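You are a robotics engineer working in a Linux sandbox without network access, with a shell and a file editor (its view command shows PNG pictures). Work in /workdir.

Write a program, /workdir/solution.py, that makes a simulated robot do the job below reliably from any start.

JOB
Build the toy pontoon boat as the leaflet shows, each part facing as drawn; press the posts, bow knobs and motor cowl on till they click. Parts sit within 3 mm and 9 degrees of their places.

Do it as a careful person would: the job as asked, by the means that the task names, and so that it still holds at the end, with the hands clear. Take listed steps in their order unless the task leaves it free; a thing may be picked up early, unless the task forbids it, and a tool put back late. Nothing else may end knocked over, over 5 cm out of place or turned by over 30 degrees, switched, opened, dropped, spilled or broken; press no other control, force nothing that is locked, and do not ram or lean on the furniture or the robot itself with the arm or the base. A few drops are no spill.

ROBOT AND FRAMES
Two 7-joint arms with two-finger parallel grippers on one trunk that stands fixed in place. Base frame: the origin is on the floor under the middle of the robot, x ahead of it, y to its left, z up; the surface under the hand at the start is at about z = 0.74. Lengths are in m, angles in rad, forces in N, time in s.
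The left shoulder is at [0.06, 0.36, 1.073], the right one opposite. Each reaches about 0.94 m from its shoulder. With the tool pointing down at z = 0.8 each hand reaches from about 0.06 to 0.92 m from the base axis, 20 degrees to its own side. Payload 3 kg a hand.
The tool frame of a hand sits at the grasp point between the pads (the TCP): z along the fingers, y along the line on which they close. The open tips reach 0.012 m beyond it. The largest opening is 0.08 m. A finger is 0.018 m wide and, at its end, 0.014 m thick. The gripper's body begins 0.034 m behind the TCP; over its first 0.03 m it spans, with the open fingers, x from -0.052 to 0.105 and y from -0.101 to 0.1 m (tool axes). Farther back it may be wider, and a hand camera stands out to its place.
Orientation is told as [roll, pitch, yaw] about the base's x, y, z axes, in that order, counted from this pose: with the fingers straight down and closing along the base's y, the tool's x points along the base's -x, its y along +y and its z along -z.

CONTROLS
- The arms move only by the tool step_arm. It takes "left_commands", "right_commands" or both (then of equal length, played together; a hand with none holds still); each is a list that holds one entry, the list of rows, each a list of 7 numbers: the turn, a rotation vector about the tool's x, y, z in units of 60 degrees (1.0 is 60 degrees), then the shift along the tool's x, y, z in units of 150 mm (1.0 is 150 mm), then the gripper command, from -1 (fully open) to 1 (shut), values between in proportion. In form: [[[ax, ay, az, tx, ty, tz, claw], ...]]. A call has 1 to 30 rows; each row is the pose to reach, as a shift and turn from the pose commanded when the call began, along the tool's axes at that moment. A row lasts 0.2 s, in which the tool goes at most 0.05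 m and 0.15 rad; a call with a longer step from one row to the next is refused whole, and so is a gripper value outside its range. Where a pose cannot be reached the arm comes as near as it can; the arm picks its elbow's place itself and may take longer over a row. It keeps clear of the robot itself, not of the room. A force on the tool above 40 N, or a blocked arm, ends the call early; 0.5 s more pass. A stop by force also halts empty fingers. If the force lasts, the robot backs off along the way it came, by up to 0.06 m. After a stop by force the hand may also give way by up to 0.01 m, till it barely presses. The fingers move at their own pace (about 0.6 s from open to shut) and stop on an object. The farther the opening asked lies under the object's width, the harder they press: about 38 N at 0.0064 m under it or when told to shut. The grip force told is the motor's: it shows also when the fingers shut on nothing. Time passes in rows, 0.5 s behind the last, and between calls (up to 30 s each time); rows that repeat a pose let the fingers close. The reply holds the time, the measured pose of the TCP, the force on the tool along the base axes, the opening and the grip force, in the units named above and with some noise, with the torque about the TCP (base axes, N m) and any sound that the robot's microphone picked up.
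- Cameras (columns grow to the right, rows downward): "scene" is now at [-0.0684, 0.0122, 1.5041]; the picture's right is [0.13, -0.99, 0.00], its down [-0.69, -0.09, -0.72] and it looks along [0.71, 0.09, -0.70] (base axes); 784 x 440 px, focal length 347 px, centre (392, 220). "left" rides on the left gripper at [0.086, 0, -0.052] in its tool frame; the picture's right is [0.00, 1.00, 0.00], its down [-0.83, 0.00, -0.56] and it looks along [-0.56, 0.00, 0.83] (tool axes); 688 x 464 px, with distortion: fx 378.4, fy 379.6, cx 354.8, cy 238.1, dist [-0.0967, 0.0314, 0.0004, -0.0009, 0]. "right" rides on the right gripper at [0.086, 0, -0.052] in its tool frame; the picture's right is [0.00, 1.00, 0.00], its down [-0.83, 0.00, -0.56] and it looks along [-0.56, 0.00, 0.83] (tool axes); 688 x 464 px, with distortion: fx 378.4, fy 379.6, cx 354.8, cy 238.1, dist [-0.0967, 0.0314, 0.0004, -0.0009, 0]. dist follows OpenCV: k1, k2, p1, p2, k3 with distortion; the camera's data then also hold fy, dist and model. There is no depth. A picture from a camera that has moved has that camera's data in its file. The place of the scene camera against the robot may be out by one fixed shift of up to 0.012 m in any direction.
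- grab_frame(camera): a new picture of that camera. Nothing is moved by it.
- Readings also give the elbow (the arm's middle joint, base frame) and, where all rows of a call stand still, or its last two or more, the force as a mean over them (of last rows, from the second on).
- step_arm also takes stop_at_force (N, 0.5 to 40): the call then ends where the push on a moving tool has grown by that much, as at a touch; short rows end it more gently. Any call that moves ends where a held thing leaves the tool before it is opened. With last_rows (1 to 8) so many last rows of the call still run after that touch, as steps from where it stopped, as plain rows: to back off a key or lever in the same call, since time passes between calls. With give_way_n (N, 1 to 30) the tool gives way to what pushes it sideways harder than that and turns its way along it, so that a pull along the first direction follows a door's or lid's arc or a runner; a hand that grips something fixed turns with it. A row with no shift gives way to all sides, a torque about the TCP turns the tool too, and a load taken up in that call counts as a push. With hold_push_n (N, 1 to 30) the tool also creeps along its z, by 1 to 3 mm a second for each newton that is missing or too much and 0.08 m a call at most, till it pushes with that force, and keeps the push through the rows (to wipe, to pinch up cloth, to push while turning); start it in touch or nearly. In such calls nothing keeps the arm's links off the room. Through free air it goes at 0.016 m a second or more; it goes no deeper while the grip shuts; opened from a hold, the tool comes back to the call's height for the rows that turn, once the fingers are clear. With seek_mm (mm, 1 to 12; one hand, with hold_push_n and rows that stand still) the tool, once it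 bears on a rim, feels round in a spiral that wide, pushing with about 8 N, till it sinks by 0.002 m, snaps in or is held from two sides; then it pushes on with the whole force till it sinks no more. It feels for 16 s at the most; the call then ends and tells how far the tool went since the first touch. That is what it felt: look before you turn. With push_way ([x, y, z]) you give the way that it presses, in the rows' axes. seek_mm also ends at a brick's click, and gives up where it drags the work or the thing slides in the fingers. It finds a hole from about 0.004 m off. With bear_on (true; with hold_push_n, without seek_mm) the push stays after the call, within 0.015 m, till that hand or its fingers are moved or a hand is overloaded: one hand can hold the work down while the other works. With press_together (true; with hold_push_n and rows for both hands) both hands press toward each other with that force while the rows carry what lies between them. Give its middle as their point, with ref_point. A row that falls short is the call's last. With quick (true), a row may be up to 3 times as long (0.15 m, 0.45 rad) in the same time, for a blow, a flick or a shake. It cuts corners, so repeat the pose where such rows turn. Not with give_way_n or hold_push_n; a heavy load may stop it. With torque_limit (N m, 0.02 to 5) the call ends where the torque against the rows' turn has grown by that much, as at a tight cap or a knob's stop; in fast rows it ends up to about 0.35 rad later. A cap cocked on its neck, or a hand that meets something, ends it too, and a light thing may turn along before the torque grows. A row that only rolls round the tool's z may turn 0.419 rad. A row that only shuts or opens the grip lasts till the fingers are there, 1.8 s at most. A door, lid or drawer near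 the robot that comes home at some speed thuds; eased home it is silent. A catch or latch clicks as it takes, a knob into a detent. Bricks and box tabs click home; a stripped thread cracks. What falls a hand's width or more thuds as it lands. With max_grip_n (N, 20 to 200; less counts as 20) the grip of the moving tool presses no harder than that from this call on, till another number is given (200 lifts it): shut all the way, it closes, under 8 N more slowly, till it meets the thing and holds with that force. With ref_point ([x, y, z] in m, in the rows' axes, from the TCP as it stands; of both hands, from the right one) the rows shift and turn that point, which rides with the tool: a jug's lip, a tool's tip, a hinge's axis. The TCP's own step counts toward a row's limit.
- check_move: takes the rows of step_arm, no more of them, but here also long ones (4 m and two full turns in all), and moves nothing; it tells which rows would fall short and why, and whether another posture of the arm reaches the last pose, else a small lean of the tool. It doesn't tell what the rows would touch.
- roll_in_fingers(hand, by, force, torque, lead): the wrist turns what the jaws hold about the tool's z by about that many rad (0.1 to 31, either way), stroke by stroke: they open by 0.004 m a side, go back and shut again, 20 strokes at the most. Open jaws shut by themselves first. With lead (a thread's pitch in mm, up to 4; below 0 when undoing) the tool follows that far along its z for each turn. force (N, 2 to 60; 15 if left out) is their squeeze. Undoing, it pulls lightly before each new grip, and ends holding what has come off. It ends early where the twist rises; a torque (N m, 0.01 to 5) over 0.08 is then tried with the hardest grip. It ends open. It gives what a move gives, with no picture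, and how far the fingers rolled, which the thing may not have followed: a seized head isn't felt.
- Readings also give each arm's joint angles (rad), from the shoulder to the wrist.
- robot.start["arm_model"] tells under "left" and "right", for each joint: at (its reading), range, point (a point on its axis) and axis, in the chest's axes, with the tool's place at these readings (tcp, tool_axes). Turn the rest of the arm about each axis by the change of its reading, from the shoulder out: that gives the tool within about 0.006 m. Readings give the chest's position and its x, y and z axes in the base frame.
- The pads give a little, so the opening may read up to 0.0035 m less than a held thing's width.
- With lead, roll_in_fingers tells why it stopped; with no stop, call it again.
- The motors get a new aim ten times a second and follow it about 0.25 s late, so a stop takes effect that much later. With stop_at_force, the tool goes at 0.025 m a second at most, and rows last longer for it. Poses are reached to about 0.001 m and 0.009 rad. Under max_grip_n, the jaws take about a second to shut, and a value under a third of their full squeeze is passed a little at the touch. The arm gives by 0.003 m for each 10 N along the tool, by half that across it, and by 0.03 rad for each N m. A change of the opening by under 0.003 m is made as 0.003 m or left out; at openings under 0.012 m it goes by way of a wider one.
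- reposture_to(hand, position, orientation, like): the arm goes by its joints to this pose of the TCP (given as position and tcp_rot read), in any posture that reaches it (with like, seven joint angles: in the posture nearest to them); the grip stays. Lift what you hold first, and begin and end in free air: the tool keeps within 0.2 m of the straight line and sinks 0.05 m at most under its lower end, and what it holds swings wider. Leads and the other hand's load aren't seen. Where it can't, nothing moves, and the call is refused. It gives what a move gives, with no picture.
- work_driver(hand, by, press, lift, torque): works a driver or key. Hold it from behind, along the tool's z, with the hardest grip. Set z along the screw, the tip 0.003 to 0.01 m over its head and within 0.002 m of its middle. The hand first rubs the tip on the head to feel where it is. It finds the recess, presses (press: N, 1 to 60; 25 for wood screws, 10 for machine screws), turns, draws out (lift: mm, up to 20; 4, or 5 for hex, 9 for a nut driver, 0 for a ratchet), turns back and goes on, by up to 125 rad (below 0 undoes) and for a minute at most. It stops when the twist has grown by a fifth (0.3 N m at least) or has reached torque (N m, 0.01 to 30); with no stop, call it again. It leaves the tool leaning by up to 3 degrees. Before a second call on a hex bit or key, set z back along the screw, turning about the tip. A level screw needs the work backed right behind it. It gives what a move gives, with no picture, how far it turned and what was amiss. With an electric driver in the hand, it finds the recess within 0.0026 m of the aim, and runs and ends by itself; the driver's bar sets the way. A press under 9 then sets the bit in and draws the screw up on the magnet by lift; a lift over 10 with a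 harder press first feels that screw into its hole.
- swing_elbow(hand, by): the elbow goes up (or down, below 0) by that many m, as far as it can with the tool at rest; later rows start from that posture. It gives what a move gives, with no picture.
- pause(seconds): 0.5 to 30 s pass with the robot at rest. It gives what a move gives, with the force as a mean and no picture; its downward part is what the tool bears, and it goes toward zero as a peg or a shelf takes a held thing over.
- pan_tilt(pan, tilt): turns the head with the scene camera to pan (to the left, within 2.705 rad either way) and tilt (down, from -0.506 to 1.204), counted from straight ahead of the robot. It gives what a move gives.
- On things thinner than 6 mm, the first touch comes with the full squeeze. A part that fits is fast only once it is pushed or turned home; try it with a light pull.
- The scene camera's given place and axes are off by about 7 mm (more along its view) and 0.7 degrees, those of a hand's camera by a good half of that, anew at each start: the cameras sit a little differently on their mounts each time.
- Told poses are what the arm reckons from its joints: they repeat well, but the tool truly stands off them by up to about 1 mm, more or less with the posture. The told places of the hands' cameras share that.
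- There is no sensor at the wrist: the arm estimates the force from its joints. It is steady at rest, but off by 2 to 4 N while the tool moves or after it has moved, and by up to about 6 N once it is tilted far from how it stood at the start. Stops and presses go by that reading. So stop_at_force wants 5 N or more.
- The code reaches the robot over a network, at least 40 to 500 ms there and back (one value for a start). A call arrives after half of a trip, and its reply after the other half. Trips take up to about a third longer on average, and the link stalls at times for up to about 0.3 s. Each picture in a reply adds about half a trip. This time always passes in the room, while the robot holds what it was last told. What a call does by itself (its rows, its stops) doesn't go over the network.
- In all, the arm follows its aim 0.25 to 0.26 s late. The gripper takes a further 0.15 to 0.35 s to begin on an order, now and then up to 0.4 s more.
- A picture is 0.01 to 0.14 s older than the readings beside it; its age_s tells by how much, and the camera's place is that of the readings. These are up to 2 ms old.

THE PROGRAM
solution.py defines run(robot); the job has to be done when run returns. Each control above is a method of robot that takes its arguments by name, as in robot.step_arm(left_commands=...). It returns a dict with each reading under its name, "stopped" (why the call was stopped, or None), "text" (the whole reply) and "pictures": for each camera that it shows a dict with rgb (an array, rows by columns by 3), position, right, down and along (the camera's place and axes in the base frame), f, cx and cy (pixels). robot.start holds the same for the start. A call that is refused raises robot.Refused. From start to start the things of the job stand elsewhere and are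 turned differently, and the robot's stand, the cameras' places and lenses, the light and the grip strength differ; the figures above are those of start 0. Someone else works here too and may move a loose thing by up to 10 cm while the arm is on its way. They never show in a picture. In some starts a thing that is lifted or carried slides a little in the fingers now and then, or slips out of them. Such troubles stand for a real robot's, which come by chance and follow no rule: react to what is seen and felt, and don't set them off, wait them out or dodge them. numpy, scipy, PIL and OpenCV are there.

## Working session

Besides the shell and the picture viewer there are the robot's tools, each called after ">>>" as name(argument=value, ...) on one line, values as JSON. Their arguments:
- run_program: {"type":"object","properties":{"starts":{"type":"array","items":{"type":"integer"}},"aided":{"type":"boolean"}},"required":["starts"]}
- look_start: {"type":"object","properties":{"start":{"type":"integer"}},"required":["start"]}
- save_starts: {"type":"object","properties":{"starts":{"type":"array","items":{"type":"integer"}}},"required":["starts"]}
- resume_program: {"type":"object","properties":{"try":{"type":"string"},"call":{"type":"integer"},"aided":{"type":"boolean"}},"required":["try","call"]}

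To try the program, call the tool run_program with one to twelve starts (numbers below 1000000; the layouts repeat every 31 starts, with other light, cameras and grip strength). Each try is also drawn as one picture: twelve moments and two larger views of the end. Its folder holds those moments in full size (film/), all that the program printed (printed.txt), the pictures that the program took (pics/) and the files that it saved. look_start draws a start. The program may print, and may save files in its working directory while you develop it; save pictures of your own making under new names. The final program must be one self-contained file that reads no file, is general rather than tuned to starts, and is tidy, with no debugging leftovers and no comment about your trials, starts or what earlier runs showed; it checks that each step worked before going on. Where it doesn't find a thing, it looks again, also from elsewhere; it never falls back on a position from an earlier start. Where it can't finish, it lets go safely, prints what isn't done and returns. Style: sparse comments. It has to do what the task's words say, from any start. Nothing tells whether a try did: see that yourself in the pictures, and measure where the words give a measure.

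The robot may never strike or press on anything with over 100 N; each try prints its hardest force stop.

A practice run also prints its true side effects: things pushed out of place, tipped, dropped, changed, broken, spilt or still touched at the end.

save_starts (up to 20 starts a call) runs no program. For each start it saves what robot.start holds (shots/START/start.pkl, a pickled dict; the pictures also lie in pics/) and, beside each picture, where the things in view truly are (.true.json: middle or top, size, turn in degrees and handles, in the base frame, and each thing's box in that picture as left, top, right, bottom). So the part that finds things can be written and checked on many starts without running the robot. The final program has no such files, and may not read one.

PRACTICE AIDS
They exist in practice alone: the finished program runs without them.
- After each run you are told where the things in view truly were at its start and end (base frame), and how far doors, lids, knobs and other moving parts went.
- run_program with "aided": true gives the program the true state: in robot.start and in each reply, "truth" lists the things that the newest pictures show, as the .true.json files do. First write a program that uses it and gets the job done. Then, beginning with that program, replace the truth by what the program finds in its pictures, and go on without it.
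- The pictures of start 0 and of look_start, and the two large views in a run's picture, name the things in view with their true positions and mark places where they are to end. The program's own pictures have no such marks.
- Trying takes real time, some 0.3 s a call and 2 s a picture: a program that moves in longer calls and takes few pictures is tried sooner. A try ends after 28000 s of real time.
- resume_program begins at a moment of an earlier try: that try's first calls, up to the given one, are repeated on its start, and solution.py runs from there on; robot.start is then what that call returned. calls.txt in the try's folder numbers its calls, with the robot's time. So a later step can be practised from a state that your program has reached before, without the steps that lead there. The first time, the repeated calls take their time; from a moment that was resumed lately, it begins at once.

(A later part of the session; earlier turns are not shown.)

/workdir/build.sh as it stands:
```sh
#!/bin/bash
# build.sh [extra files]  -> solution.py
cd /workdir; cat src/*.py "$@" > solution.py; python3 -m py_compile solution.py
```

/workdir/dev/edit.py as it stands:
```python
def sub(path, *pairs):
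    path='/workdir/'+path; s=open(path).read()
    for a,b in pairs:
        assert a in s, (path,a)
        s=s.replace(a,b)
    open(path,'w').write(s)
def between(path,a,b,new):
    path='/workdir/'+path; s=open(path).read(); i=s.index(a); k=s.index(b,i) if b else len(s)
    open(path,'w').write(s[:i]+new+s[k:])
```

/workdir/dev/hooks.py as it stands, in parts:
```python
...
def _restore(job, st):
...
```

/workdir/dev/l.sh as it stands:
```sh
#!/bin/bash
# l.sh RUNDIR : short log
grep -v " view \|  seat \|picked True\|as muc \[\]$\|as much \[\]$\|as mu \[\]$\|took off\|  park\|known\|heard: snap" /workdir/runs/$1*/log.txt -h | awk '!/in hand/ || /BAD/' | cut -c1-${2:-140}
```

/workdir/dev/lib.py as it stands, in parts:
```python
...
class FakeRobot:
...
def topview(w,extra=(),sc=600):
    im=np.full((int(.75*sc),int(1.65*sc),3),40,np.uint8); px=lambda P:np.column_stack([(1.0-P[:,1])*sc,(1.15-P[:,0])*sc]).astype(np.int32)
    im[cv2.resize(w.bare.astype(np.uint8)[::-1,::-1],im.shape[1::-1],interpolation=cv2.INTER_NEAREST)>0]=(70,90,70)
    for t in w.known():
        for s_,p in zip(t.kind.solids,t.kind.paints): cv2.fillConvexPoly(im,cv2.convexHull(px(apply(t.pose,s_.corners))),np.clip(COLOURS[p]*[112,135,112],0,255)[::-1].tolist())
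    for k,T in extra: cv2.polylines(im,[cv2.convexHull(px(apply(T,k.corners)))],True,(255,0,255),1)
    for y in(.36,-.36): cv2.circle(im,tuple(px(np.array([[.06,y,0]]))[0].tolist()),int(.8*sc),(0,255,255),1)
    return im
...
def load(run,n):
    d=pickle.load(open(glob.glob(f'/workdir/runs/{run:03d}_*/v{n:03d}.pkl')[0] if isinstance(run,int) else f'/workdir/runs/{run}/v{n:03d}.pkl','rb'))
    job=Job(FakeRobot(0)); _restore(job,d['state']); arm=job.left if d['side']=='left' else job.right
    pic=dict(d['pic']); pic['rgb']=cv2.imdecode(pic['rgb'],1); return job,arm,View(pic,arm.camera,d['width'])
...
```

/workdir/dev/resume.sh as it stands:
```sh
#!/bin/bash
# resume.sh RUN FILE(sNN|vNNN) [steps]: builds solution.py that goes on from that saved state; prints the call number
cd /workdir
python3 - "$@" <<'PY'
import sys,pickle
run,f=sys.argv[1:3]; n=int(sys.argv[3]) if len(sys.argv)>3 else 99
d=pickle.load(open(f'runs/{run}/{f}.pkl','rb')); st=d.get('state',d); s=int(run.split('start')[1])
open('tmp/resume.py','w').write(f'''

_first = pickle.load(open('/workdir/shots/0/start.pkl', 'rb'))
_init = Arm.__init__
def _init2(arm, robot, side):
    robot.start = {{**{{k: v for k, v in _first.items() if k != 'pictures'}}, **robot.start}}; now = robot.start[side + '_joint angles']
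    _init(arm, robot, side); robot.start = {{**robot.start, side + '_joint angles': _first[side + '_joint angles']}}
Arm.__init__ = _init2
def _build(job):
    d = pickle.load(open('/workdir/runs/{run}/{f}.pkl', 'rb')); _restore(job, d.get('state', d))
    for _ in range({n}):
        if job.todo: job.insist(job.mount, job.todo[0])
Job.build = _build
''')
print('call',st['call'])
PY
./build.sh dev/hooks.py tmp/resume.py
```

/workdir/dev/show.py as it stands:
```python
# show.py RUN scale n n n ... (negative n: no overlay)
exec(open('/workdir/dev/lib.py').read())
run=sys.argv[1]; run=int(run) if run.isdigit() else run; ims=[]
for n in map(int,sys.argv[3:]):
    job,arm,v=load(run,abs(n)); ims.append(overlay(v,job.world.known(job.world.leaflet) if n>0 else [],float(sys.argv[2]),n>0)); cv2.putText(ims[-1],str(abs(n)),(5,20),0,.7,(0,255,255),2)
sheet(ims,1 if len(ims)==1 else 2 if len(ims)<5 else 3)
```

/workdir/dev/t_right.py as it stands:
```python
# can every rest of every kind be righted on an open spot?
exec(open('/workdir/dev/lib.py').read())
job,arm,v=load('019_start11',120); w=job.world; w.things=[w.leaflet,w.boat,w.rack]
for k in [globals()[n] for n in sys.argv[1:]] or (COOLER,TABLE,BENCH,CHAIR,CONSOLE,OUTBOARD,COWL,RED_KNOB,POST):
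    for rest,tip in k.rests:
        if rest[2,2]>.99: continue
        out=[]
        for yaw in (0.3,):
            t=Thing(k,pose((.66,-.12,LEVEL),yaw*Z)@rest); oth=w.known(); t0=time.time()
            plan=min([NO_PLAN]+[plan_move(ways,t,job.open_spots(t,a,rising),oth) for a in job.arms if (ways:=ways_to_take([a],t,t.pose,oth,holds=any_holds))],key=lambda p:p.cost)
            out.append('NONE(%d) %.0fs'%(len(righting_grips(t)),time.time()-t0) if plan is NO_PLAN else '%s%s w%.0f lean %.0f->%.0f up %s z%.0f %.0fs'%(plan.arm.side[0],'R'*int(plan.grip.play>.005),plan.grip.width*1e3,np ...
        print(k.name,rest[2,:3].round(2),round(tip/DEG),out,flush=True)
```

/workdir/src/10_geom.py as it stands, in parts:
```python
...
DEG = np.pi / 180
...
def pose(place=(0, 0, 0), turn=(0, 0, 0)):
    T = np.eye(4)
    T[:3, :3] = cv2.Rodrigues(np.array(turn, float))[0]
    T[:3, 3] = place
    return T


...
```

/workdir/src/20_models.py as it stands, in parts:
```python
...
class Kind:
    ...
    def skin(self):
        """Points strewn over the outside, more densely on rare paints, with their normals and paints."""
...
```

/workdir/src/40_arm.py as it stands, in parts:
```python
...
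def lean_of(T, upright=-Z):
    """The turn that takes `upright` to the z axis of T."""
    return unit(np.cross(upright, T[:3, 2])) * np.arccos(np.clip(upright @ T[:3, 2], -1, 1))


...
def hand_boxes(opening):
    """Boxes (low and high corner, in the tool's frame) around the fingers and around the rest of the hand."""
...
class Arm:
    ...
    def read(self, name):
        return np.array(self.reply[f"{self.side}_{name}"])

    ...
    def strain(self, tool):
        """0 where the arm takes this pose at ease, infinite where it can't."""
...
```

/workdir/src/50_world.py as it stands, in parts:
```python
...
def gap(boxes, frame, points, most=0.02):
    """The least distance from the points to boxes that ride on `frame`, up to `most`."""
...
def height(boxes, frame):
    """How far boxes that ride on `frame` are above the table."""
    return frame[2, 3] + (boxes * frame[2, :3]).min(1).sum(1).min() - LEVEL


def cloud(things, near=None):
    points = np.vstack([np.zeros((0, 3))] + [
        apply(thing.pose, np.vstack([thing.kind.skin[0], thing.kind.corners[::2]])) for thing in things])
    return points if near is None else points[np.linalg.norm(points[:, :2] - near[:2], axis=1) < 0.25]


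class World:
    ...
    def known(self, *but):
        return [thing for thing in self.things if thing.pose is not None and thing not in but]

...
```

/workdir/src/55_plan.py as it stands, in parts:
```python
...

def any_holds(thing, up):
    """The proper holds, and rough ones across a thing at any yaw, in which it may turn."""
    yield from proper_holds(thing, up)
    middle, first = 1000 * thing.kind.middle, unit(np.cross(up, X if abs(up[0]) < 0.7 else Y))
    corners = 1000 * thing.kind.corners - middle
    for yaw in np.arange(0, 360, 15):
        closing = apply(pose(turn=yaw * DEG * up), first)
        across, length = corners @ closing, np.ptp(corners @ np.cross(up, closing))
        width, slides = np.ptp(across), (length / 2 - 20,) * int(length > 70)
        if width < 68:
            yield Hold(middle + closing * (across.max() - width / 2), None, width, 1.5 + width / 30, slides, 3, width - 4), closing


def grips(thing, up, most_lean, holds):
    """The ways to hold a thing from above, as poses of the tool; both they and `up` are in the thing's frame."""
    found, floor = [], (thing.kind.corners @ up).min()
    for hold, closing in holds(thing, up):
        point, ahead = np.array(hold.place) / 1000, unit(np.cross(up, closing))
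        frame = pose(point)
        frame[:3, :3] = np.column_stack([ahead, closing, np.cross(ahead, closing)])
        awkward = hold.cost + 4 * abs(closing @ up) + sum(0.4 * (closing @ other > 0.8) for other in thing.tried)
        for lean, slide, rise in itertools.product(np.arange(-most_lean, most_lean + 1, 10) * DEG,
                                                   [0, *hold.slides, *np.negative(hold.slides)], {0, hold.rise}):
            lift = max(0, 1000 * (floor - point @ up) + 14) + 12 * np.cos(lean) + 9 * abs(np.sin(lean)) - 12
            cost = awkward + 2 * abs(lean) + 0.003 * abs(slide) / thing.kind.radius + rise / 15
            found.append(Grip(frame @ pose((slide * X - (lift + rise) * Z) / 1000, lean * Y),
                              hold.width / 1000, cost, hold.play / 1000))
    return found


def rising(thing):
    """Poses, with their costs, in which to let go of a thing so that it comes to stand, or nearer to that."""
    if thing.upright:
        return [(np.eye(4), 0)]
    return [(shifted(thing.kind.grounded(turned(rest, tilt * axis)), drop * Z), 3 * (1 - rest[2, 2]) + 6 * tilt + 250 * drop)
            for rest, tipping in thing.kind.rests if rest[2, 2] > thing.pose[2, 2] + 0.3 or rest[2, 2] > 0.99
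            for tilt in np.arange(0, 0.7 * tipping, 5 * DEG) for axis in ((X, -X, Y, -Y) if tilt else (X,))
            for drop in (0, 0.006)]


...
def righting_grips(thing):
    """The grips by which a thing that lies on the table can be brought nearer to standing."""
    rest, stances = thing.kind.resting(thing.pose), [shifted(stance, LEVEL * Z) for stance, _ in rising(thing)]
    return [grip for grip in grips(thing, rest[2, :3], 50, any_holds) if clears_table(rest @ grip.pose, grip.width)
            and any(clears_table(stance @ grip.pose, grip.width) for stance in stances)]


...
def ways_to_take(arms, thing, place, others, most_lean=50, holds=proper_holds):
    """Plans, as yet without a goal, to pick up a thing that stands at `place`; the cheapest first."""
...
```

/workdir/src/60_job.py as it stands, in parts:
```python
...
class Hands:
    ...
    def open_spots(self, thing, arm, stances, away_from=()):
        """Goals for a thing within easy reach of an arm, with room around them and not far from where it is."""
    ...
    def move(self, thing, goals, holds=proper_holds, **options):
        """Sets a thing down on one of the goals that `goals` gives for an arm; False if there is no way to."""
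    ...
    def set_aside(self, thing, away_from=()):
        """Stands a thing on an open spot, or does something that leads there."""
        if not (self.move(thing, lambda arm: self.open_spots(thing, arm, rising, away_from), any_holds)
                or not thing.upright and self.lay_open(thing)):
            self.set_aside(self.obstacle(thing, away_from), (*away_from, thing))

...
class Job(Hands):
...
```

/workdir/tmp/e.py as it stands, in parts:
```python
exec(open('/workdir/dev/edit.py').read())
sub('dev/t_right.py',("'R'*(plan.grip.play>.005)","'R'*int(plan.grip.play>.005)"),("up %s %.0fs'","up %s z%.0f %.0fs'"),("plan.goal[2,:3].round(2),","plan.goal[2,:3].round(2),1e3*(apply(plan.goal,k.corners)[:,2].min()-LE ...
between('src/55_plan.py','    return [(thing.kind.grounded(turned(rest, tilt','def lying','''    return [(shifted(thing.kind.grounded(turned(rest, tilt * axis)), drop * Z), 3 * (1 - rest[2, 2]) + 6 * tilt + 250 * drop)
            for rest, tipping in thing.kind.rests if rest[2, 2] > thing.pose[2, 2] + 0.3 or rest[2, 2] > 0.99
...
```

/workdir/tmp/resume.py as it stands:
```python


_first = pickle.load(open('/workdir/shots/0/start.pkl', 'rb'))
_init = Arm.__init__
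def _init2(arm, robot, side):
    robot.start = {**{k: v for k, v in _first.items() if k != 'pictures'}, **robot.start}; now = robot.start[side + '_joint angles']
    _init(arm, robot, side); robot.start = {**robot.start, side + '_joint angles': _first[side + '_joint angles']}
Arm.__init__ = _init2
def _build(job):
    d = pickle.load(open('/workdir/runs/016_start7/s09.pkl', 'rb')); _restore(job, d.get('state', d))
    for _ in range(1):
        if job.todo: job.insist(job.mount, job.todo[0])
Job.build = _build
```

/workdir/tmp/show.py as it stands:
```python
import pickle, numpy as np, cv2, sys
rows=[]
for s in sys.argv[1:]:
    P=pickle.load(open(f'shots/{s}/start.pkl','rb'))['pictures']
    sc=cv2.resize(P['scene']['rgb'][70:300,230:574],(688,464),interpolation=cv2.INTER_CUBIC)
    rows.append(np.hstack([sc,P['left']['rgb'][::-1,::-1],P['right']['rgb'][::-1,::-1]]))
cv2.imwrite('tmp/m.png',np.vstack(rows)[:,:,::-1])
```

```bash
cd /workdir && cat > tmp/e1.py <<'EOF'
exec(open('/workdir/dev/edit.py').read())
sub('src/55_plan.py',
('''def grips(thing, up, most_lean, holds):''',
'''def square_holds(thing, up):
    """The holds in which the fingers meet a thing's sides squarely, so that it can be turned over in them."""
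    return [(hold, closing) for hold, closing in any_holds(thing, up)
            if np.abs(closing).max() > 0.97 or not thing.kind.period and abs(closing[2]) < 0.15]


def grips(thing, up, most_lean, holds):'''),
('''                              hold.width / 1000, cost, hold.play / 1000))
    return found
''','''                              hold.width / 1000, cost, hold.play / 1000))
    return [grip for grip in found
            if up[2] > 0.97 or gap(hand_boxes(grip.width + 0.004)[0], grip.pose, thing.kind.skin[0], 0.001) > 0]
'''),
('grips(thing, rest[2, :3], 50, any_holds)','grips(thing, rest[2, :3], 50, square_holds)'))
sub('src/60_job.py',
('''        if not (self.move(thing, lambda arm: self.open_spots(thing, arm, rising, away_from), any_holds)
''','''        holds = any_holds if thing.upright else square_holds
        if not (self.move(thing, lambda arm: self.open_spots(thing, arm, rising, away_from), holds)
'''))
EOF
python3 tmp/e1.py && (timeout 500 python3 dev/t_right.py POST TABLE RED_PLANK COOLER BENCH & timeout 500 python3 dev/t_right.py CHAIR CONSOLE OUTBOARD COWL RED_KNOB MIDDLE_PLANK; wait)
```

```text
helm chair [1. 0. 0.] 56 ['lR w42 lean 50->32 up [0.34 0.   0.94] z6 3s']
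post [-1.  0.  0.] 80 ['r w13 lean 20->65 up [-0.09  0.    1.  ] z6 4s']
helm chair [-1.  0.  0.] 18 ['r w26 lean 20->50 up [-0.34  0.    0.94] z0 4s']
toy table [-0.98  0.    0.2 ] 25 ['r w32 lean 20->48 up [-0.17  0.    0.98] z0 4s']
helm chair [-0.79  0.   -0.62] 23 ['r w26 lean 0->38 up [-1.  0.  0.] z0 4s']
toy table [ 0.  0. -1.] 49 ['NONE(0) 5s']
helm chair [0. 1. 0.] 48 ['r w7 lean 20->50 up [0.   0.34 0.94] z0 4s']
helm chair [ 0. -1.  0.] 48 ['NONE(12) 3s']
red edged plank [ 0.  0. -1.] 81 ['rR w49 lean 40->90 up [0.77 0.   0.64] z0 6s']
helm chair [-0. -0. -1.] 24 ['r w26 lean 0->42 up [-0.67  0.   -0.74] z0 7s']
red edged plank [0. 1. 0.] 10 ['r w6 lean 20->50 up [0.   0.34 0.94] z0 5s']
red edged plank [ 0. -1.  0.] 10 ['l w6 lean 20->50 up [ 0.   -0.34  0.94] z0 2s']
red edged plank [ 0.    0.35 -0.94] 27 ['rR w49 lean 40->88 up [-0.77  0.    0.64] z0 5s']
helm console [ 0.43  0.   -0.9 ] 16 ['r w32 lean 30->51 up [-0.82  0.   -0.57] z0 11s']
red edged plank [-0.   -0.41 -0.91] 14 ['lR w48 lean 40->88 up [-0.77  0.    0.64] z0 6s']
helm console [-1.  0.  0.] 54 ['r w32 lean 30->50 up [-0.17  0.    0.98] z0 5s']
helm console [0.99 0.   0.16] 18 ['lR w50 lean 50->34 up [ 0.   -0.26  0.97] z0 4s']
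cooler [-1.    0.    0.03] 37 ['r w23 lean 20->48 up [-0.34  0.    0.94] z0 7s']
cooler [1.   0.   0.03] 37 ['rR w28 lean 10->44 up [0.57 0.   0.82] z0 5s']
helm console [-0. -0. -1.] 32 ['r w25 lean 30->50 up [ 0.    0.98 -0.17] z0 12s']
cooler [-0.  0. -1.] 52 ['r w23 lean 20->47 up [-0.92  0.   -0.4 ] z0 9s']
helm console [0. 1. 0.] 52 ['r w25 lean 30->50 up [0.   0.17 0.98] z0 5s']
cooler [ 0.   -1.    0.03] 48 ['r w33 lean 20->33 up [ 0.   -0.57  0.82] z0 4s']
helm console [ 0. -1.  0.] 52 ['NONE(20) 3s']
cooler [0.   1.   0.03] 48 ['r w33 lean 20->48 up [0.   0.34 0.94] z0 5s']
outboard [-1.    0.    0.05] 58 ['r w30 lean 20->52 up [-0.26  0.    0.97] z0 5s']
outboard [ 1.    0.   -0.01] 55 ['lR w46 lean 50->33 up [0.34 0.   0.94] z0 4s']
bench [-0.  0. -1.] 55 ['r w34 lean 30->53 up [-0.99  0.   -0.12] z0 6s']
outboard [0.   0.99 0.1 ] 59 ['r w30 lean 20->54 up [0.   0.17 0.98] z0 5s']
bench [1.   0.   0.05] 17 ['lR w46 lean 40->32 up [0.42 0.   0.91] z0 4s']
outboard [ 0.   -0.99  0.1 ] 59 ['NONE(22) 3s']
bench [-1.    0.    0.05] 17 ['r w9 lean 20->57 up [-0.17  0.    0.98] z0 4s']
motor cowl [-1.  0.  0.] 16 ['r w31 lean 20->50 up [-0.34  0.    0.94] z0 5s']
bench [0.   1.   0.05] 16 ['r w66 lean 20->47 up [0.   0.34 0.94] z0 6s']
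motor cowl [ 0.  0. -1.] 34 ['r w31 lean 30->50 up [-0.98  0.   -0.17] z6 5s']
bench [ 0.   -1.    0.05] 38 ['r w66 lean 20->27 up [ 0.   -0.64  0.77] z0 4s']
red bow knob [-1.  0.  0.] 34 ['r w15 lean 20->50 up [-0.34  0.    0.94] z0 5s']
bench [ 0.    0.55 -0.83] 46 ['r w66 lean 20->40 up [0.   1.   0.05] z0 6s']
red bow knob [ 0.  0. -1.] 25 ['rR w15 lean 30->45 up [-0.97  0.   -0.26] z6 5s']
red bow knob [-0.55  0.   -0.83] 9 ['r w15 lean 20->36 up [-1.  0.  0.] z0 5s']
middle plank [ 0.  0. -1.] 78 ['rR w49 lean 40->90 up [0.77 0.   0.64] z0 7s']
middle plank [0. 1. 0.] 10 ['r w8 lean 20->50 up [0.   0.34 0.94] z0 2s']
middle plank [ 0. -1.  0.] 10 ['r w8 lean 10->35 up [ 0.   -0.71  0.71] z0 6s']
middle plank [ 0.    0.4  -0.92] 16 ['rR w48 lean 40->88 up [-0.77  0.    0.64] z0 6s']
middle plank [-0.   -0.4  -0.92] 16 ['lR w48 lean 40->88 up [-0.77  0.    0.64] z0 6s']
```

```bash
cd /workdir && cat > tmp/e1.py <<'EOF'
exec(open('/workdir/dev/edit.py').read())
sub('src/55_plan.py',
('''            for drop in (0, 0.006)]''','''            for drop in np.arange(0, min(0.013, tipping / 33), 0.006)]'''))
sub('dev/t_right.py',('holds=any_holds','holds=square_holds'))
EOF
python3 tmp/e1.py && (timeout 500 python3 dev/t_right.py POST TABLE COOLER BENCH > tmp/a.txt & timeout 500 python3 dev/t_right.py CHAIR CONSOLE OUTBOARD RED_PLANK > tmp/b.txt; wait); cat tmp/a.txt tmp/b.txt | grep -v "'r w"; grep -h "^post\|^toy" tmp/a.txt; dev/l.sh 019_start37 150 | sed -n '1,60p' | cut -c1-170 | tail -32
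```

```text
post [-1.  0.  0.] 80 ['NONE(7) 2s']
toy table [ 0.  0. -1.] 49 ['NONE(0) 6s']
bench [1.   0.   0.05] 17 ['NONE(52) 1s']
helm chair [1. 0. 0.] 56 ['NONE(8) 1s']
helm chair [ 0. -1.  0.] 48 ['NONE(13) 2s']
helm console [0.99 0.   0.16] 18 ['NONE(37) 1s']
helm console [ 0. -1.  0.] 52 ['NONE(24) 2s']
outboard [ 1.    0.   -0.01] 55 ['NONE(18) 1s']
outboard [ 0.   -0.99  0.1 ] 59 ['NONE(22) 1s']
red edged plank [ 0. -1.  0.] 10 ['l w6 lean 20->50 up [ 0.   -0.34  0.94] z0 2s']
red edged plank [ 0.    0.35 -0.94] 27 ['NONE(0) 0s']
red edged plank [-0.   -0.41 -0.91] 14 ['NONE(0) 0s']
post [-1.  0.  0.] 80 ['NONE(7) 2s']
toy table [-0.98  0.    0.2 ] 25 ['r w32 lean 20->48 up [-0.17  0.    0.98] z0 3s']
toy table [ 0.  0. -1.] 49 ['NONE(0) 6s']
[180] pick red edged plank left at [723. 389. 749.] yaw 165 cost 6.54 lean 0 open 22 grip [38.  2. 22.] to [700. 770. 740.] 180
[195]    picked False w 21.9 [-1.5  0.7 -2.5]
[195] pick red edged plank left at [723. 389. 749.] yaw 165 cost 6.94 lean 0 open 22 grip [38.  2. 22.] to [700. 770. 740.] 180
[205]    picked False w 21.9 [-1.5 -0.7 -0.3]
[205] pick red edged plank left at [722. 389. 749.] yaw 165 cost 6.94 lean 0 open 22 grip [38.  2. 22.] to [700. 770. 740.] 180
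[216]    picked False w 21.9 [-0.6  0.5 -0.6]
[216] pick red edged plank left at [724. 386. 749.] yaw 166 cost 7.35 lean 0 open 22 grip [38.  2. 22.] to [700. 770. 740.] 180
[227]    picked False w 21.9 [-1.2 -0.8 -1.6]
[227] pick red edged plank left at [725. 388. 749.] yaw 166 cost 7.34 lean 0 open 22 grip [38.  2. 22.] to [700. 770. 740.] 180
[242]    picked False w 21.9 [-0.6  0.1 -2. ]
[242] TROUBLE the red edged plank can't be picked up
[243] STEP 1 red edged plank
[243] pick red edged plank left at [726. 388. 749.] yaw 166 cost 7.74 lean 0 open 22 grip [38.  2. 22.] to [700. 770. 740.] 180
[258]    picked False w 21.9 [-1.1  0.2  0.4]
[258] pick red edged plank left at [722. 388. 749.] yaw 166 cost 7.74 lean 0 open 22 grip [38.  2. 22.] to [700. 770. 740.] 180
[271]    picked False w 21.9 [ 0.1 -1.5 -2. ]
[271] pick red edged plank left at [724. 387. 749.] yaw 166 cost 8.14 lean 0 open 22 grip [38.  2. 22.] to [700. 770. 740.] 180
[284]    picked False w 21.9 [-0.4  1.  -1.7]
[284] pick red edged plank left at [718. 390. 749.] yaw 166 cost 8.13 lean 0 open 22 grip [38.  2. 22.] to [700. 770. 740.] 180
[299]    picked False w 21.9 [-1.   0.7 -1.9]
[299] pick red edged plank left at [713. 391. 749.] yaw 166 cost 8.53 lean 0 open 22 grip [38.  2. 22.] to [700. 770. 740.] 180
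[313]     step_arm stopped in row 1 (left hand): the force on the tool passed its limit a []
[314]    picked False w 21.9 [-0.8 -1.1 -1.7]
[314] TROUBLE the red edged plank can't be picked up
[315] STEP 1 red edged plank
[315] pick red edged plank left at [713. 391. 749.] yaw 166 cost 8.53 lean 0 open 22 grip [38.  2. 22.] to [700. 770. 740.] 180
[330]    picked False w 21.9 [-2.  -0.3 -2.1]
[330] pick red edged plank left at [709. 392. 749.] yaw 166 cost 8.93 lean 0 open 22 grip [38.  2. 22.] to [700. 770. 740.] 180
[336]     step_arm stopped in row 7 (left hand): the force on the tool passed its limit a []
[337]    picked False w 21.9 [-2.9 -0.2 -0.5]
[337] pick red edged plank left at [709. 392. 749.] yaw 166 cost 8.93 lean 0 open 22 grip [38.  2. 22.] to [700. 770. 740.] 180
[351]    picked False w 21.9 [-0.4  0.4  0.4]
```

```bash
cd /workdir && cat > tmp/e1.py <<'EOF'
exec(open('/workdir/dev/edit.py').read())
sub('src/55_plan.py',
('''np.arange(0, min(0.013, tipping / 33), 0.006)]''','''np.arange(0, min(0.025, (tipping - 8 * DEG) / 12), 0.006)]'''),
('def any_holds(thing, up):','def any_holds(thing, up, step=15):'),
('''    for yaw in np.arange(0, 360, 15):
        closing = apply''','''    for yaw in np.arange(0, 360, step):
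        closing = apply'''),
('''    return [(hold, closing) for hold, closing in any_holds(thing, up)
            if np.abs(closing).max() > 0.97 or not thing.kind.period and abs(closing[2]) < 0.15]
''','''    return any_holds(thing, up, 90)
'''))
EOF
python3 tmp/e1.py && (timeout 500 python3 dev/t_right.py TABLE POST > tmp/a.txt & timeout 500 python3 dev/t_right.py RED_PLANK > tmp/b.txt; wait); cat tmp/a.txt tmp/b.txt; grep -n "" runs/019_start37/log.txt | sed -n '/slipped/,+22p' | cut -c1-200 | head -30
```

```text
toy table [-0.98  0.    0.2 ] 25 ['r w32 lean 20->48 up [-0.17  0.    0.98] z0 5s']
toy table [ 0.  0. -1.] 49 ['NONE(11) 6s']
post [-1.  0.  0.] 80 ['NONE(7) 2s']
red edged plank [ 0.  0. -1.] 81 ['r w49 lean 30->90 up [-0.87  0.    0.5 ] z12 16s']
red edged plank [0. 1. 0.] 10 ['r w6 lean 20->50 up [0.   0.34 0.94] z0 6s']
red edged plank [ 0. -1.  0.] 10 ['l w6 lean 20->50 up [ 0.   -0.34  0.94] z0 3s']
red edged plank [ 0.    0.35 -0.94] 27 ['rR w49 lean 40->88 up [-0.77  0.    0.64] z0 7s']
red edged plank [-0.   -0.41 -0.91] 14 ['lR w48 lean 40->88 up [-0.77  0.    0.64] z0 8s']
70:[105] TROUBLE the red edged plank has slipped out
71:[106] STEP 1 red edged plank
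72:[106] HUNT red edged plank
73:[108] view 27 left [714.6 300.3 993.3] q [-0.56  0.52  0.76  1.71 -0.41  1.07 -1.58] w 79.7 cpu 69
74:[110] view 28 left [713.6 298.5 992.7] q [-0.28  0.43  0.43  1.72 -0.2   1.03  0.4 ] w 79.7 cpu 70
75:[113] view 29 left [715.1 299.9 992.9] q [-0.72  0.64  1.    1.7  -0.59  1.14 -2.97] w 79.7 cpu 71
76:[113]    rummaged 29 4 red edged plank True [729. 373. 758.] [-0.   -0.4   0.92] 0.88/0.89 0.92/0.90 0.93/0.89
77:[113] pick red edged plank left at [730. 377. 750.] yaw 164 cost 5.79 lean 0 open 22 grip [38.  2. 22.] to [700. 770. 740.] 0
78:[116] view 30 left [689.9 375.9 859.7] q [-0.13  0.53  0.11  1.91 -0.08  0.71  1.33] w 22.1 cpu 80
79:[121] view 31 left [690.8 376.  804.1] q [-0.11  0.64  0.09  1.89 -0.09  0.61  1.34] w 22.1 cpu 81
80:[127]    picked False w 21.9 [-0.1 -0.8 -2. ]
81:[127] pick red edged plank left at [730. 377. 750.] yaw 164 cost 5.79 lean 0 open 22 grip [38.  2. 22.] to [700. 770. 740.] 0
82:[130] view 32 left [690.  376.8 859.2] q [-0.66  0.66  0.68  1.88 -0.57  0.8  -1.51] w 21.9 cpu 82
83:[131]    picked False w 21.9 [-1.  -0.3 -1.9]
84:[131] HUNT red edged plank
85:[133] view 33 left [729.7 373.8 992.8] q [-0.66  0.57  0.78  1.66 -0.44  1.1  -1.67] w 79.7 cpu 84
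86:[135] view 34 left [728.6 372.7 992.4] q [-0.38  0.47  0.43  1.66 -0.22  1.06  0.29] w 79.7 cpu 85
87:[138] view 35 left [730.  373.2 993.2] q [-0.83  0.71  1.03  1.63 -0.64  1.18 -3.06] w 79.7 cpu 86
88:[138]    rummaged 35 4 red edged plank True [728. 393. 757.] [0.   0.34 0.94] 0.89/0.92 0.87/0.91 0.89/0.89
89:[138] pick red edged plank left at [728. 390. 749.] yaw 164 cost 6.13 lean 0 open 22 grip [38.  2. 22.] to [700. 770. 740.] 180
90:[141] view 36 left [692.9 406.  859.9] q [-0.21  0.54  0.15  1.9  -0.12  0.7   1.3 ] w 22.7 cpu 96
91:[146] view 37 left [691.7 406.1 805.6] q [-0.2   0.64  0.13  1.88 -0.13  0.62  1.31] w 22.7 cpu 96
92:[153]    picked False w 21.9 [-0.2  0.  -0.2]
```

```bash
cd /workdir && dev/resume.sh 019_start37 v027 1 && cat dev/l.sh
```

```text
call 108
#!/bin/bash
# l.sh RUNDIR : short log
grep -v " view \|  seat \|picked True\|as muc \[\]$\|as much \[\]$\|as mu \[\]$\|took off\|  park\|known\|heard: snap" /workdir/runs/$1*/log.txt -h | awk '!/in hand/ || /BAD/' | cut -c1-${2:-140}
```

>>> resume_program(try="019_start37", call=108)

```text
start 37: the program ran to its end; ended at 330 s after 15 calls; force stops 0; side effects: none; picture: runs/020_start37/film.png
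truly, at the start (base frame, m): boat hull middle [0.832, 0.168, 0.768], turned -85.0 degrees; middle plank middle [0.699, 0.403, 0.749], turned -1.0 degrees; red edged plank middle [0.792, 0.619, 0.749], turned -24.0 degrees; green edged plank middle [0.764, 0.488, 0.749], turned -3.0 degrees; toy bench middle [0.679, -0.09, 0.757], turned -94.0 degrees; toy bench middle [0.756, -0.075, 0.757], turned -92.0 degrees; toy bench middle [0.862, -0.059, 0.757], turned -102.0 degrees; helm console middle [0.866, -0.212, 0.763], turned -115.0 degrees; helm chair middle [0.761, -0.215, 0.761], turned -105.0 degrees; toy table middle [0.669, -0.239, 0.756], turned -67.0 degrees; toy cooler middle [0.807, -0.234, 0.752], turned -97.0 degrees; toy outboard middle [0.749, -0.302, 0.768], turned -88.0 degrees; boat canopy middle [0.62, 0.273, 0.75], turned -11.0 degrees; motor cowl middle [0.556, -0.259, 0.752], turned -84.0 degrees; red bow knob middle [0.717, -0.206, 0.748], turned -121.0 degrees; green bow knob middle [0.675, -0.184, 0.748], turned -102.0 degrees
truly, at the end (base frame, m): boat hull middle [0.696, 0.25, 0.768], turned -10.0 degrees; middle plank middle [0.705, 0.249, 0.787], turned -10.0 degrees; red edged plank middle [0.73, 0.376, 0.75], turned -16.0 degrees; green edged plank middle [0.764, 0.488, 0.749], turned -3.0 degrees; toy bench middle [0.679, -0.09, 0.757], turned -94.0 degrees; toy bench middle [0.756, -0.075, 0.757], turned -92.0 degrees; toy bench middle [0.862, -0.059, 0.757], turned -102.0 degrees; helm console middle [0.866, -0.212, 0.763], turned -115.0 degrees; helm chair middle [0.761, -0.215, 0.761], turned -105.0 degrees; toy table middle [0.669, -0.239, 0.756], turned -67.0 degrees; toy cooler middle [0.807, -0.234, 0.752], turned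 -97.0 degrees; toy outboard middle [0.749, -0.302, 0.768], turned -88.0 degrees; boat canopy middle [0.585, 0.608, 0.75], turned 0.0 degrees; motor cowl middle [0.556, -0.259, 0.752], turned -84.0 degrees; red bow knob middle [0.717, -0.206, 0.748], turned -121.0 degrees; green bow knob middle [0.675, -0.184, 0.748], turned -102.0 degrees
Stopped, as there is no way to move the red edged plank. Not mounted: red edged plank, green edged plank, cooler, toy table, bench, bench, bench, helm chair, helm console, outboard, green bow knob, red bow knob, motor cowl, post, post, post, post, canopy.
```

```bash
cd /workdir && cut -c1-200 runs/020_start37/log.txt | head -40; ls runs/020_start37; timeout 100 python3 dev/show.py 020_start37 1 1 2 3 -2
```

```text
[108] STEP 1 red edged plank
[108] HUNT red edged plank
[110] view 1 left [714.5 299.2 992.9] q [-0.55  0.53  0.76  1.71 -0.4   1.08 -1.58] w 79.7 cpu 1
[112] view 2 left [713.8 298.8 992.5] q [-0.28  0.43  0.43  1.73 -0.2   1.03  0.4 ] w 79.7 cpu 2
[115] view 3 left [714.6 299.6 993.2] q [-0.72  0.64  1.    1.7  -0.58  1.13 -2.96] w 79.7 cpu 2
[115]    rummaged 3 4 red edged plank True [730. 377. 750.] [ 0.   -0.41 -0.91] 0.90/0.97 0.97/0.97 0.97/0.98
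[115] TROUBLE there is no way to move the red edged plank
[116] STEP 1 red edged plank
[116] TROUBLE there is no way to move the red edged plank
[117] STEP 1 red edged plank
[117] TROUBLE there is no way to move the red edged plank
[118] STEP 1 red edged plank
[118] TROUBLE there is no way to move the red edged plank
[119] STEP 1 red edged plank
[119] TROUBLE there is no way to move the red edged plank
[120] STEP 1 red edged plank
[120] TROUBLE there is no way to move the red edged plank
[122]    park left [-1.24 -0.13  0.73  2.29  0.1   0.95 -0.58]
[123]    parked [-0.08 -0.1  -0.41  2.29 -0.05  0.94 -0.46] [0.5  0.6  1.03]
calls.txt
film
film.png
log.txt
pics
printed.txt
s01.pkl
solution.py
v001.pkl
v002.pkl
v003.pkl
```

View /workdir/tmp/m.png

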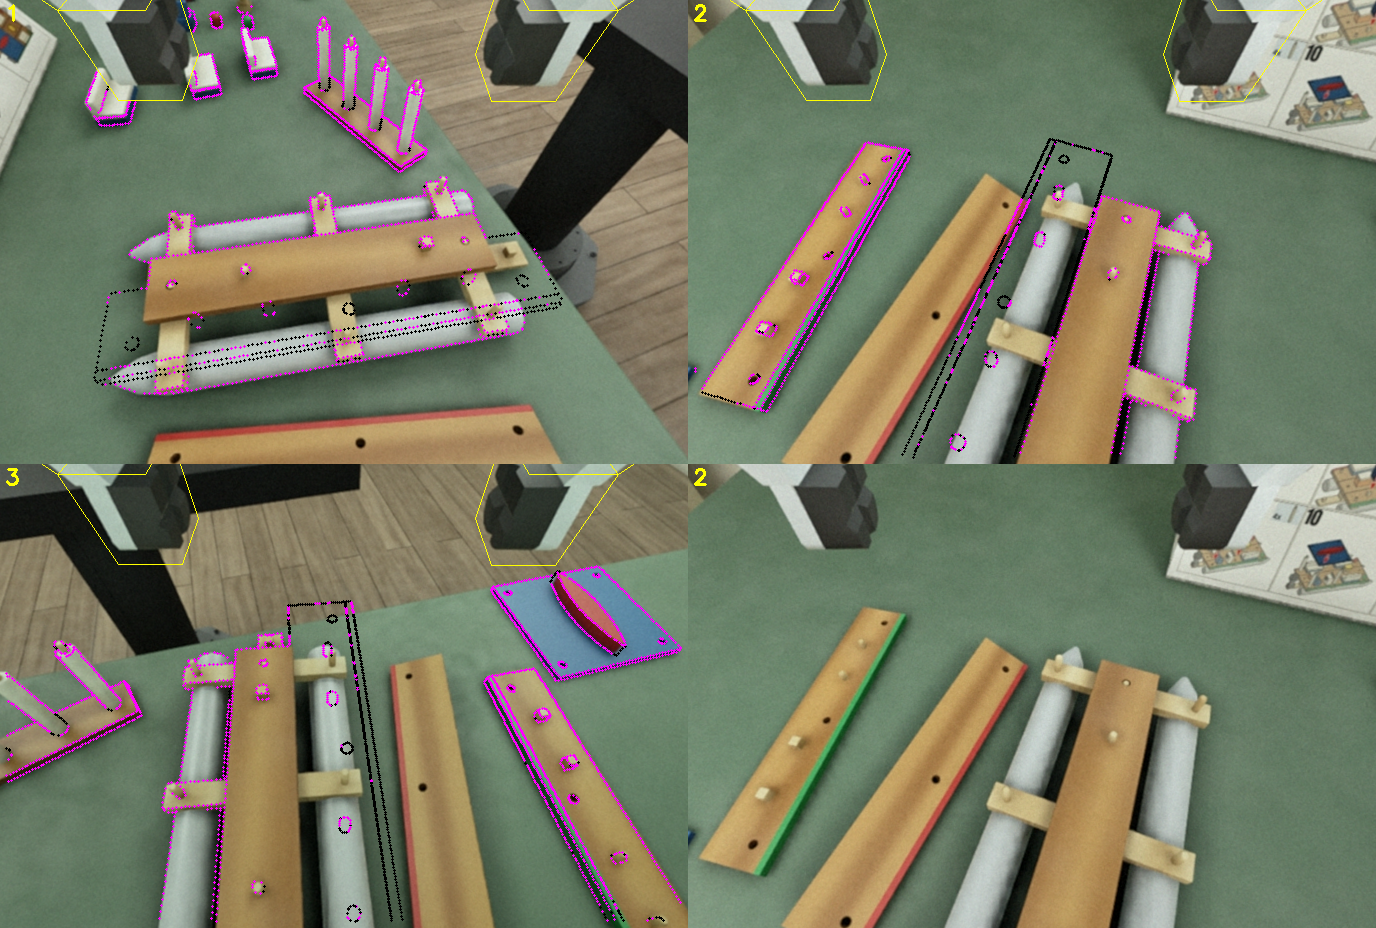

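```bash
cd /workdir && cat > tmp/t.py <<'EOF'
exec(open('/workdir/dev/lib.py').read())
job=Job(FakeRobot(0)); _restore(job,pickle.load(open('runs/020_start37/s01.pkl','rb'))); w=job.world
t=w.things[4]; oth=w.known(t); print(t.pose, t.lost)
for holds in (square_holds, any_holds):
    ways=ways_to_take(job.arms,t,t.pose,oth,holds=holds); print(len(ways), len(grips(t,t.pose[2,:3],50,holds)))
    for way in ways[:12]: print(way.arm.side, '%.2f'%way.cost, way.grip.pose[:3,3]*1e3, lean_of(t.pose@way.grip.pose)/DEG, way.grip.width, way.opening)
rg=righting_grips(t); print(len(rg))
for g in rg: print(g.pose[:3,3]*1e3, g.pose[:3,2], g.pose[:3,0], g.cost)
cv2.imwrite('tmp/m.png',topview(w))
EOF
timeout 200 python3 tmp/t.py
```

```text
[[ 0.964 -0.244  0.108  0.729]
 [-0.267 -0.881  0.391  0.374]
 [ 0.    -0.405 -0.914  0.758]
 [ 0.     0.     0.     1.   ]] False
0 286
0 286
14
[-110.      -2.407   -1.03 ] [0.5   0.351 0.792] [-0.866  0.203  0.457] 6.848185149765492
[110.     -1.192   1.712] [-0.5    0.351  0.792] [-0.866 -0.203 -0.457] 6.648185149765492
[110.     -2.407  -1.03 ] [-0.5    0.351  0.792] [-0.866 -0.203 -0.457] 6.848185149765492
[110.     -1.226   1.634] [-0.643  0.31   0.7  ] [-0.766 -0.261 -0.588] 6.997251000164358
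[110.     -2.442  -1.108] [-0.643  0.31   0.7  ] [-0.766 -0.261 -0.588] 7.197251000164358
[ 0.    -2.292 -0.77 ] [-0.766  0.261  0.588] [-0.643 -0.31  -0.7  ] 5.057382897887641
[110.     -2.292  -0.77 ] [-0.766  0.261  0.588] [-0.643 -0.31  -0.7  ] 7.546316850563224
[110.     -2.407  -1.03 ] [-0.5    0.351  0.792] [0.866 0.203 0.457] 6.848185149765496
[-110.      -1.192    1.712] [0.5   0.351 0.792] [ 0.866 -0.203 -0.457] 6.648185149765496
[-110.      -2.407   -1.03 ] [0.5   0.351 0.792] [ 0.866 -0.203 -0.457] 6.848185149765496
[-110.      -1.226    1.634] [0.643 0.31  0.7  ] [ 0.766 -0.261 -0.588] 6.997251000164361
[-110.      -2.442   -1.108] [0.643 0.31  0.7  ] [ 0.766 -0.261 -0.588] 7.1972510001643615
[ 0.    -2.292 -0.77 ] [0.766 0.261 0.588] [ 0.643 -0.31  -0.7  ] 5.057382897887645
[-110.      -2.292   -0.77 ] [0.766 0.261 0.588] [ 0.643 -0.31  -0.7  ] 7.546316850563228
```

```bash
cd /workdir && cat > tmp/e1.py <<'EOF'
exec(open('/workdir/dev/edit.py').read())
sub('src/55_plan.py',
('''        width, slides = np.ptp(across), (length / 2 - 20,) * int(length > 70)
''','''        width, slides = np.ptp(across), np.arange(length / 2 - 20, 10, -22)
'''))
EOF
python3 tmp/e1.py; cat > tmp/t.py <<'EOF'
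exec(open('/workdir/dev/lib.py').read())
job=Job(FakeRobot(0)); _restore(job,pickle.load(open('runs/020_start37/s01.pkl','rb'))); w=job.world
t=w.things[4]; oth=w.known(t); pts=cloud(oth,t.middle)
for holds in (square_holds,):
    ways=ways_to_take(job.arms,t,t.pose,oth,holds=holds); print(len(ways), len(grips(t,t.pose[2,:3],50,holds)))
    for way in ways[:12]: print(way.arm.side, '%.2f'%way.cost, way.grip.pose[:3,3]*1e3, lean_of(t.pose@way.grip.pose)/DEG, way.grip.width, way.opening)
for g in grips(t,t.pose[2,:3],0,holds):
    tool=t.pose@g.pose; f,b=hand_boxes(g.width)
    if tool[1,1]>0: print((tool[:3,3]*1e3).round(), '%.0f'%(g.width*1e3), 'body %.1f fing %.1f h %.1f'%(1e3*gap(b,tool,pts),1e3*gap(f,tool,pts),1e3*height(f,tool)), job.left.strain(tool))
EOF
timeout 200 python3 tmp/t.py
```

```text
17 638
left 4.94 [-44.     -1.235   1.614] [-0. -0.  0.] 0.048361609376799335 0.06436160937679933
left 4.98 [-44.     -0.579   3.094] [-2.673 -9.636  0.   ] 0.048361609376799335 0.06436160937679933
left 5.10 [44.    -1.235  1.614] [-0. -0.  0.] 0.048361609376799335 0.058617509399530726
left 5.10 [-44.     -1.795   0.352] [-2.673 -9.636  0.   ] 0.048361609376799335 0.06436160937679933
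left 5.25 [-66.     -0.019   4.356] [-0. -0.  0.] 0.048361609376799335 0.06436160937679933
left 5.28 [-44.     -1.235   1.614] [-0.  0.  0.] 0.048361609376799425 0.06436160937679943
left 5.35 [-66.     -1.235   1.614] [-0. -0.  0.] 0.048361609376799335 0.06436160937679933
left 5.40 [44.    -1.235  1.614] [-0.  0.  0.] 0.048361609376799425 0.05861750939953082
left 5.42 [-44.     -0.974   2.204] [ -5.346 -19.272   0.   ] 0.048361609376799335 0.06436160937679933
left 5.44 [-44.     -2.19   -0.539] [ -5.346 -19.272   0.   ] 0.048361609376799335 0.06436160937679933
left 5.60 [-66.     -0.019   4.356] [-0.  0.  0.] 0.048361609376799425 0.06436160937679943
left 5.65 [-66.     -0.579   3.094] [ 2.673  9.636 -0.   ] 0.048361609376799335 0.06436160937679933
[730. 376. 753.] 49 body 0.0 fing 0.0 h -13.8 0.0
[715. 380. 753.] 49 body 0.0 fing 1.0 h -13.8 0.0
[701. 384. 753.] 49 body 0.0 fing 2.1 h -13.8 0.0
[681. 389. 753.] 49 body 0.0 fing 4.3 h -13.8 0.0
[744. 372. 753.] 49 body 0.0 fing 0.0 h -13.8 0.0
[758. 368. 753.] 49 body 0.0 fing 0.0 h -13.8 0.0
[778. 362. 753.] 49 body 0.0 fing 0.0 h -13.8 0.0
[729. 375. 754.] 48 body 0.0 fing 5.7 h 2.0 0.0
[729. 375. 757.] 48 body 0.0 fing 5.7 h 5.0 0.0
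[623. 405. 754.] 48 body 0.0 fing 15.7 h 2.0 0.0
[623. 405. 757.] 48 body 0.0 fing 15.8 h 5.0 0.0
[645. 399. 754.] 48 body 0.0 fing 15.8 h 2.0 0.0
[645. 399. 757.] 48 body 0.0 fing 16.1 h 5.0 0.0
[666. 393. 754.] 48 body 5.3 fing 17.0 h 2.0 0.0
[666. 393. 757.] 48 body 6.8 fing 18.7 h 5.0 0.0
[687. 387. 754.] 48 body 3.8 fing 15.3 h 2.0 0.0
[687. 387. 757.] 48 body 5.5 fing 16.8 h 5.0 0.0
[708. 381. 754.] 48 body 0.0 fing 6.9 h 2.0 0.0
[708. 381. 757.] 48 body 0.0 fing 6.9 h 5.0 0.0
[835. 346. 754.] 48 body 0.0 fing 0.0 h 2.0 0.254740842122513
[835. 346. 757.] 48 body 0.0 fing 0.0 h 5.0 0.23888798495178087
[814. 352. 754.] 48 body 0.0 fing 5.6 h 2.0 0.0
[814. 352. 757.] 48 body 0.0 fing 7.4 h 5.0 0.0
[793. 358. 754.] 48 body 1.1 fing 6.3 h 2.0 0.0
[793. 358. 757.] 48 body 4.1 fing 8.8 h 5.0 0.0
[772. 364. 754.] 48 body 1.1 fing 8.2 h 2.0 0.0
[772. 364. 757.] 48 body 4.1 fing 10.3 h 5.0 0.0
[751. 369. 754.] 48 body 0.0 fing 8.4 h 2.0 0.0
[751. 369. 757.] 48 body 0.0 fing 9.5 h 5.0 0.0
```

```bash
cd /workdir && dev/resume.sh 019_start37 v027 1
```

```text
call 108
```

>>> resume_program(try="019_start37", call=108)

```text
start 37: the program ran to its end; ended at 543 s after 99 calls; force stops 0; side effects: none; picture: runs/021_start37/film.png
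truly, at the start (base frame, m): boat hull middle [0.832, 0.168, 0.768], turned -85.0 degrees; middle plank middle [0.699, 0.403, 0.749], turned -1.0 degrees; red edged plank middle [0.792, 0.619, 0.749], turned -24.0 degrees; green edged plank middle [0.764, 0.488, 0.749], turned -3.0 degrees; toy bench middle [0.679, -0.09, 0.757], turned -94.0 degrees; toy bench middle [0.756, -0.075, 0.757], turned -92.0 degrees; toy bench middle [0.862, -0.059, 0.757], turned -102.0 degrees; helm console middle [0.866, -0.212, 0.763], turned -115.0 degrees; helm chair middle [0.761, -0.215, 0.761], turned -105.0 degrees; toy table middle [0.669, -0.239, 0.756], turned -67.0 degrees; toy cooler middle [0.807, -0.234, 0.752], turned -97.0 degrees; toy outboard middle [0.749, -0.302, 0.768], turned -88.0 degrees; boat canopy middle [0.62, 0.273, 0.75], turned -11.0 degrees; motor cowl middle [0.556, -0.259, 0.752], turned -84.0 degrees; red bow knob middle [0.717, -0.206, 0.748], turned -121.0 degrees; green bow knob middle [0.675, -0.184, 0.748], turned -102.0 degrees
truly, at the end (base frame, m): boat hull middle [0.696, 0.249, 0.768], turned -10.0 degrees; middle plank middle [0.705, 0.248, 0.787], turned -10.0 degrees; red edged plank middle [0.713, 0.297, 0.787], turned -10.0 degrees; green edged plank middle [0.764, 0.488, 0.749], turned -3.0 degrees; toy bench middle [0.679, -0.09, 0.757], turned -94.0 degrees; toy bench middle [0.756, -0.075, 0.757], turned -92.0 degrees; toy bench middle [0.862, -0.059, 0.757], turned -102.0 degrees; helm console middle [0.866, -0.212, 0.763], turned -115.0 degrees; helm chair middle [0.761, -0.215, 0.761], turned -105.0 degrees; toy table middle [0.669, -0.239, 0.756], turned -67.0 degrees; toy cooler middle [0.807, -0.234, 0.752], turned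 -97.0 degrees; toy outboard middle [0.749, -0.302, 0.768], turned -88.0 degrees; boat canopy middle [0.585, 0.608, 0.75], turned 0.0 degrees; motor cowl middle [0.556, -0.259, 0.752], turned -84.0 degrees; red bow knob middle [0.717, -0.206, 0.748], turned -121.0 degrees; green bow knob middle [0.675, -0.184, 0.748], turned -102.0 degrees
```

```bash
cd /workdir && dev/l.sh 021_start37 190; grep "in hand" runs/021_start37/log.txt | cut -c1-150
```

```text
[108] STEP 1 red edged plank
[108] HUNT red edged plank
[115]    rummaged 3 4 red edged plank True [730. 377. 750.] [ 0.   -0.41 -0.91] 0.91/0.97 0.98/0.98 0.97/0.98
[115] pick red edged plank left at [729. 373. 758.] yaw -15 cost 8.54 lean 0 open 64 grip [-44.    -1.24   1.61] to [699. 767. 758.] -15 [ 0.   -0.41 -0.91] rough
[126]     step_arm stopped in row 3 (left hand): the held thing left the tool; the comman []
[126] TROUBLE the red edged plank has slipped out
[127] STEP 1 red edged plank
[127] HUNT red edged plank
[134]    rummaged 8 4 red edged plank True [728. 369. 748.] [ 0.    0.35 -0.94] 0.89/0.99 0.98/0.99 0.89/0.95
[134] pick red edged plank left at [728. 372. 757.] yaw -10 cost 8.83 lean 0 open 58 grip [44.    1.52  0.31] to [671. 773. 757.] -10 [ 0.    0.35 -0.94] rough
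[155] HUNT red edged plank
[161]    rummaged 14 4 red edged plank True [670. 769. 748.] [ 0.    0.35 -0.94] 0.86/0.98 0.98/0.98 0.99/0.99
[161] pick red edged plank left at [670. 772. 757.] yaw -10 cost 18.59 lean 30 open 65 grip [-88.     2.52  -2.41] to [770. 680. 853.] 60 [-0.87  0.    0.5 ] rough
[172]     step_arm stopped in row 11 (left hand): the held thing left the tool; the comma ['heard: thud']
[172] TROUBLE the red edged plank has slipped out
[173] STEP 1 red edged plank
[173] HUNT red edged plank
[180]    rummaged 19 4 red edged plank True [689. 784. 749.] [0. 0. 1.] 0.96/0.92 0.97/0.96 0.85/0.80
[180] pick red edged plank left at [689. 784. 740.] yaw 7 cost 0.00 lean 0 open 65 grip [ 0.  0. 15.] to [714. 299. 785.] -10  
[201]    push 10 N to -1.3 False
[205]    check True [ 0.06 -0.    0.54] [ 0.12  0.17 -0.1 ] sh0.74 c0.95 p0.76 e0.96 f0.97
[150]    in hand moved [ 0.05 -0.1   0.45] [-0.21  0.21 -0.12] sh0.45 c0.96 p0.95 e1.00 f0.92
[194]    in hand moved [-0.04  0.17  0.21] [-0.09  0.2  -0.22] sh0.42 c0.91 p0.89 e0.99 f0.96
[196]    in hand moved [0.   0.02 0.06] [-0.    0.11 -0.03] sh0.42 c0.90 p0.89 e0.99 f1.00
```

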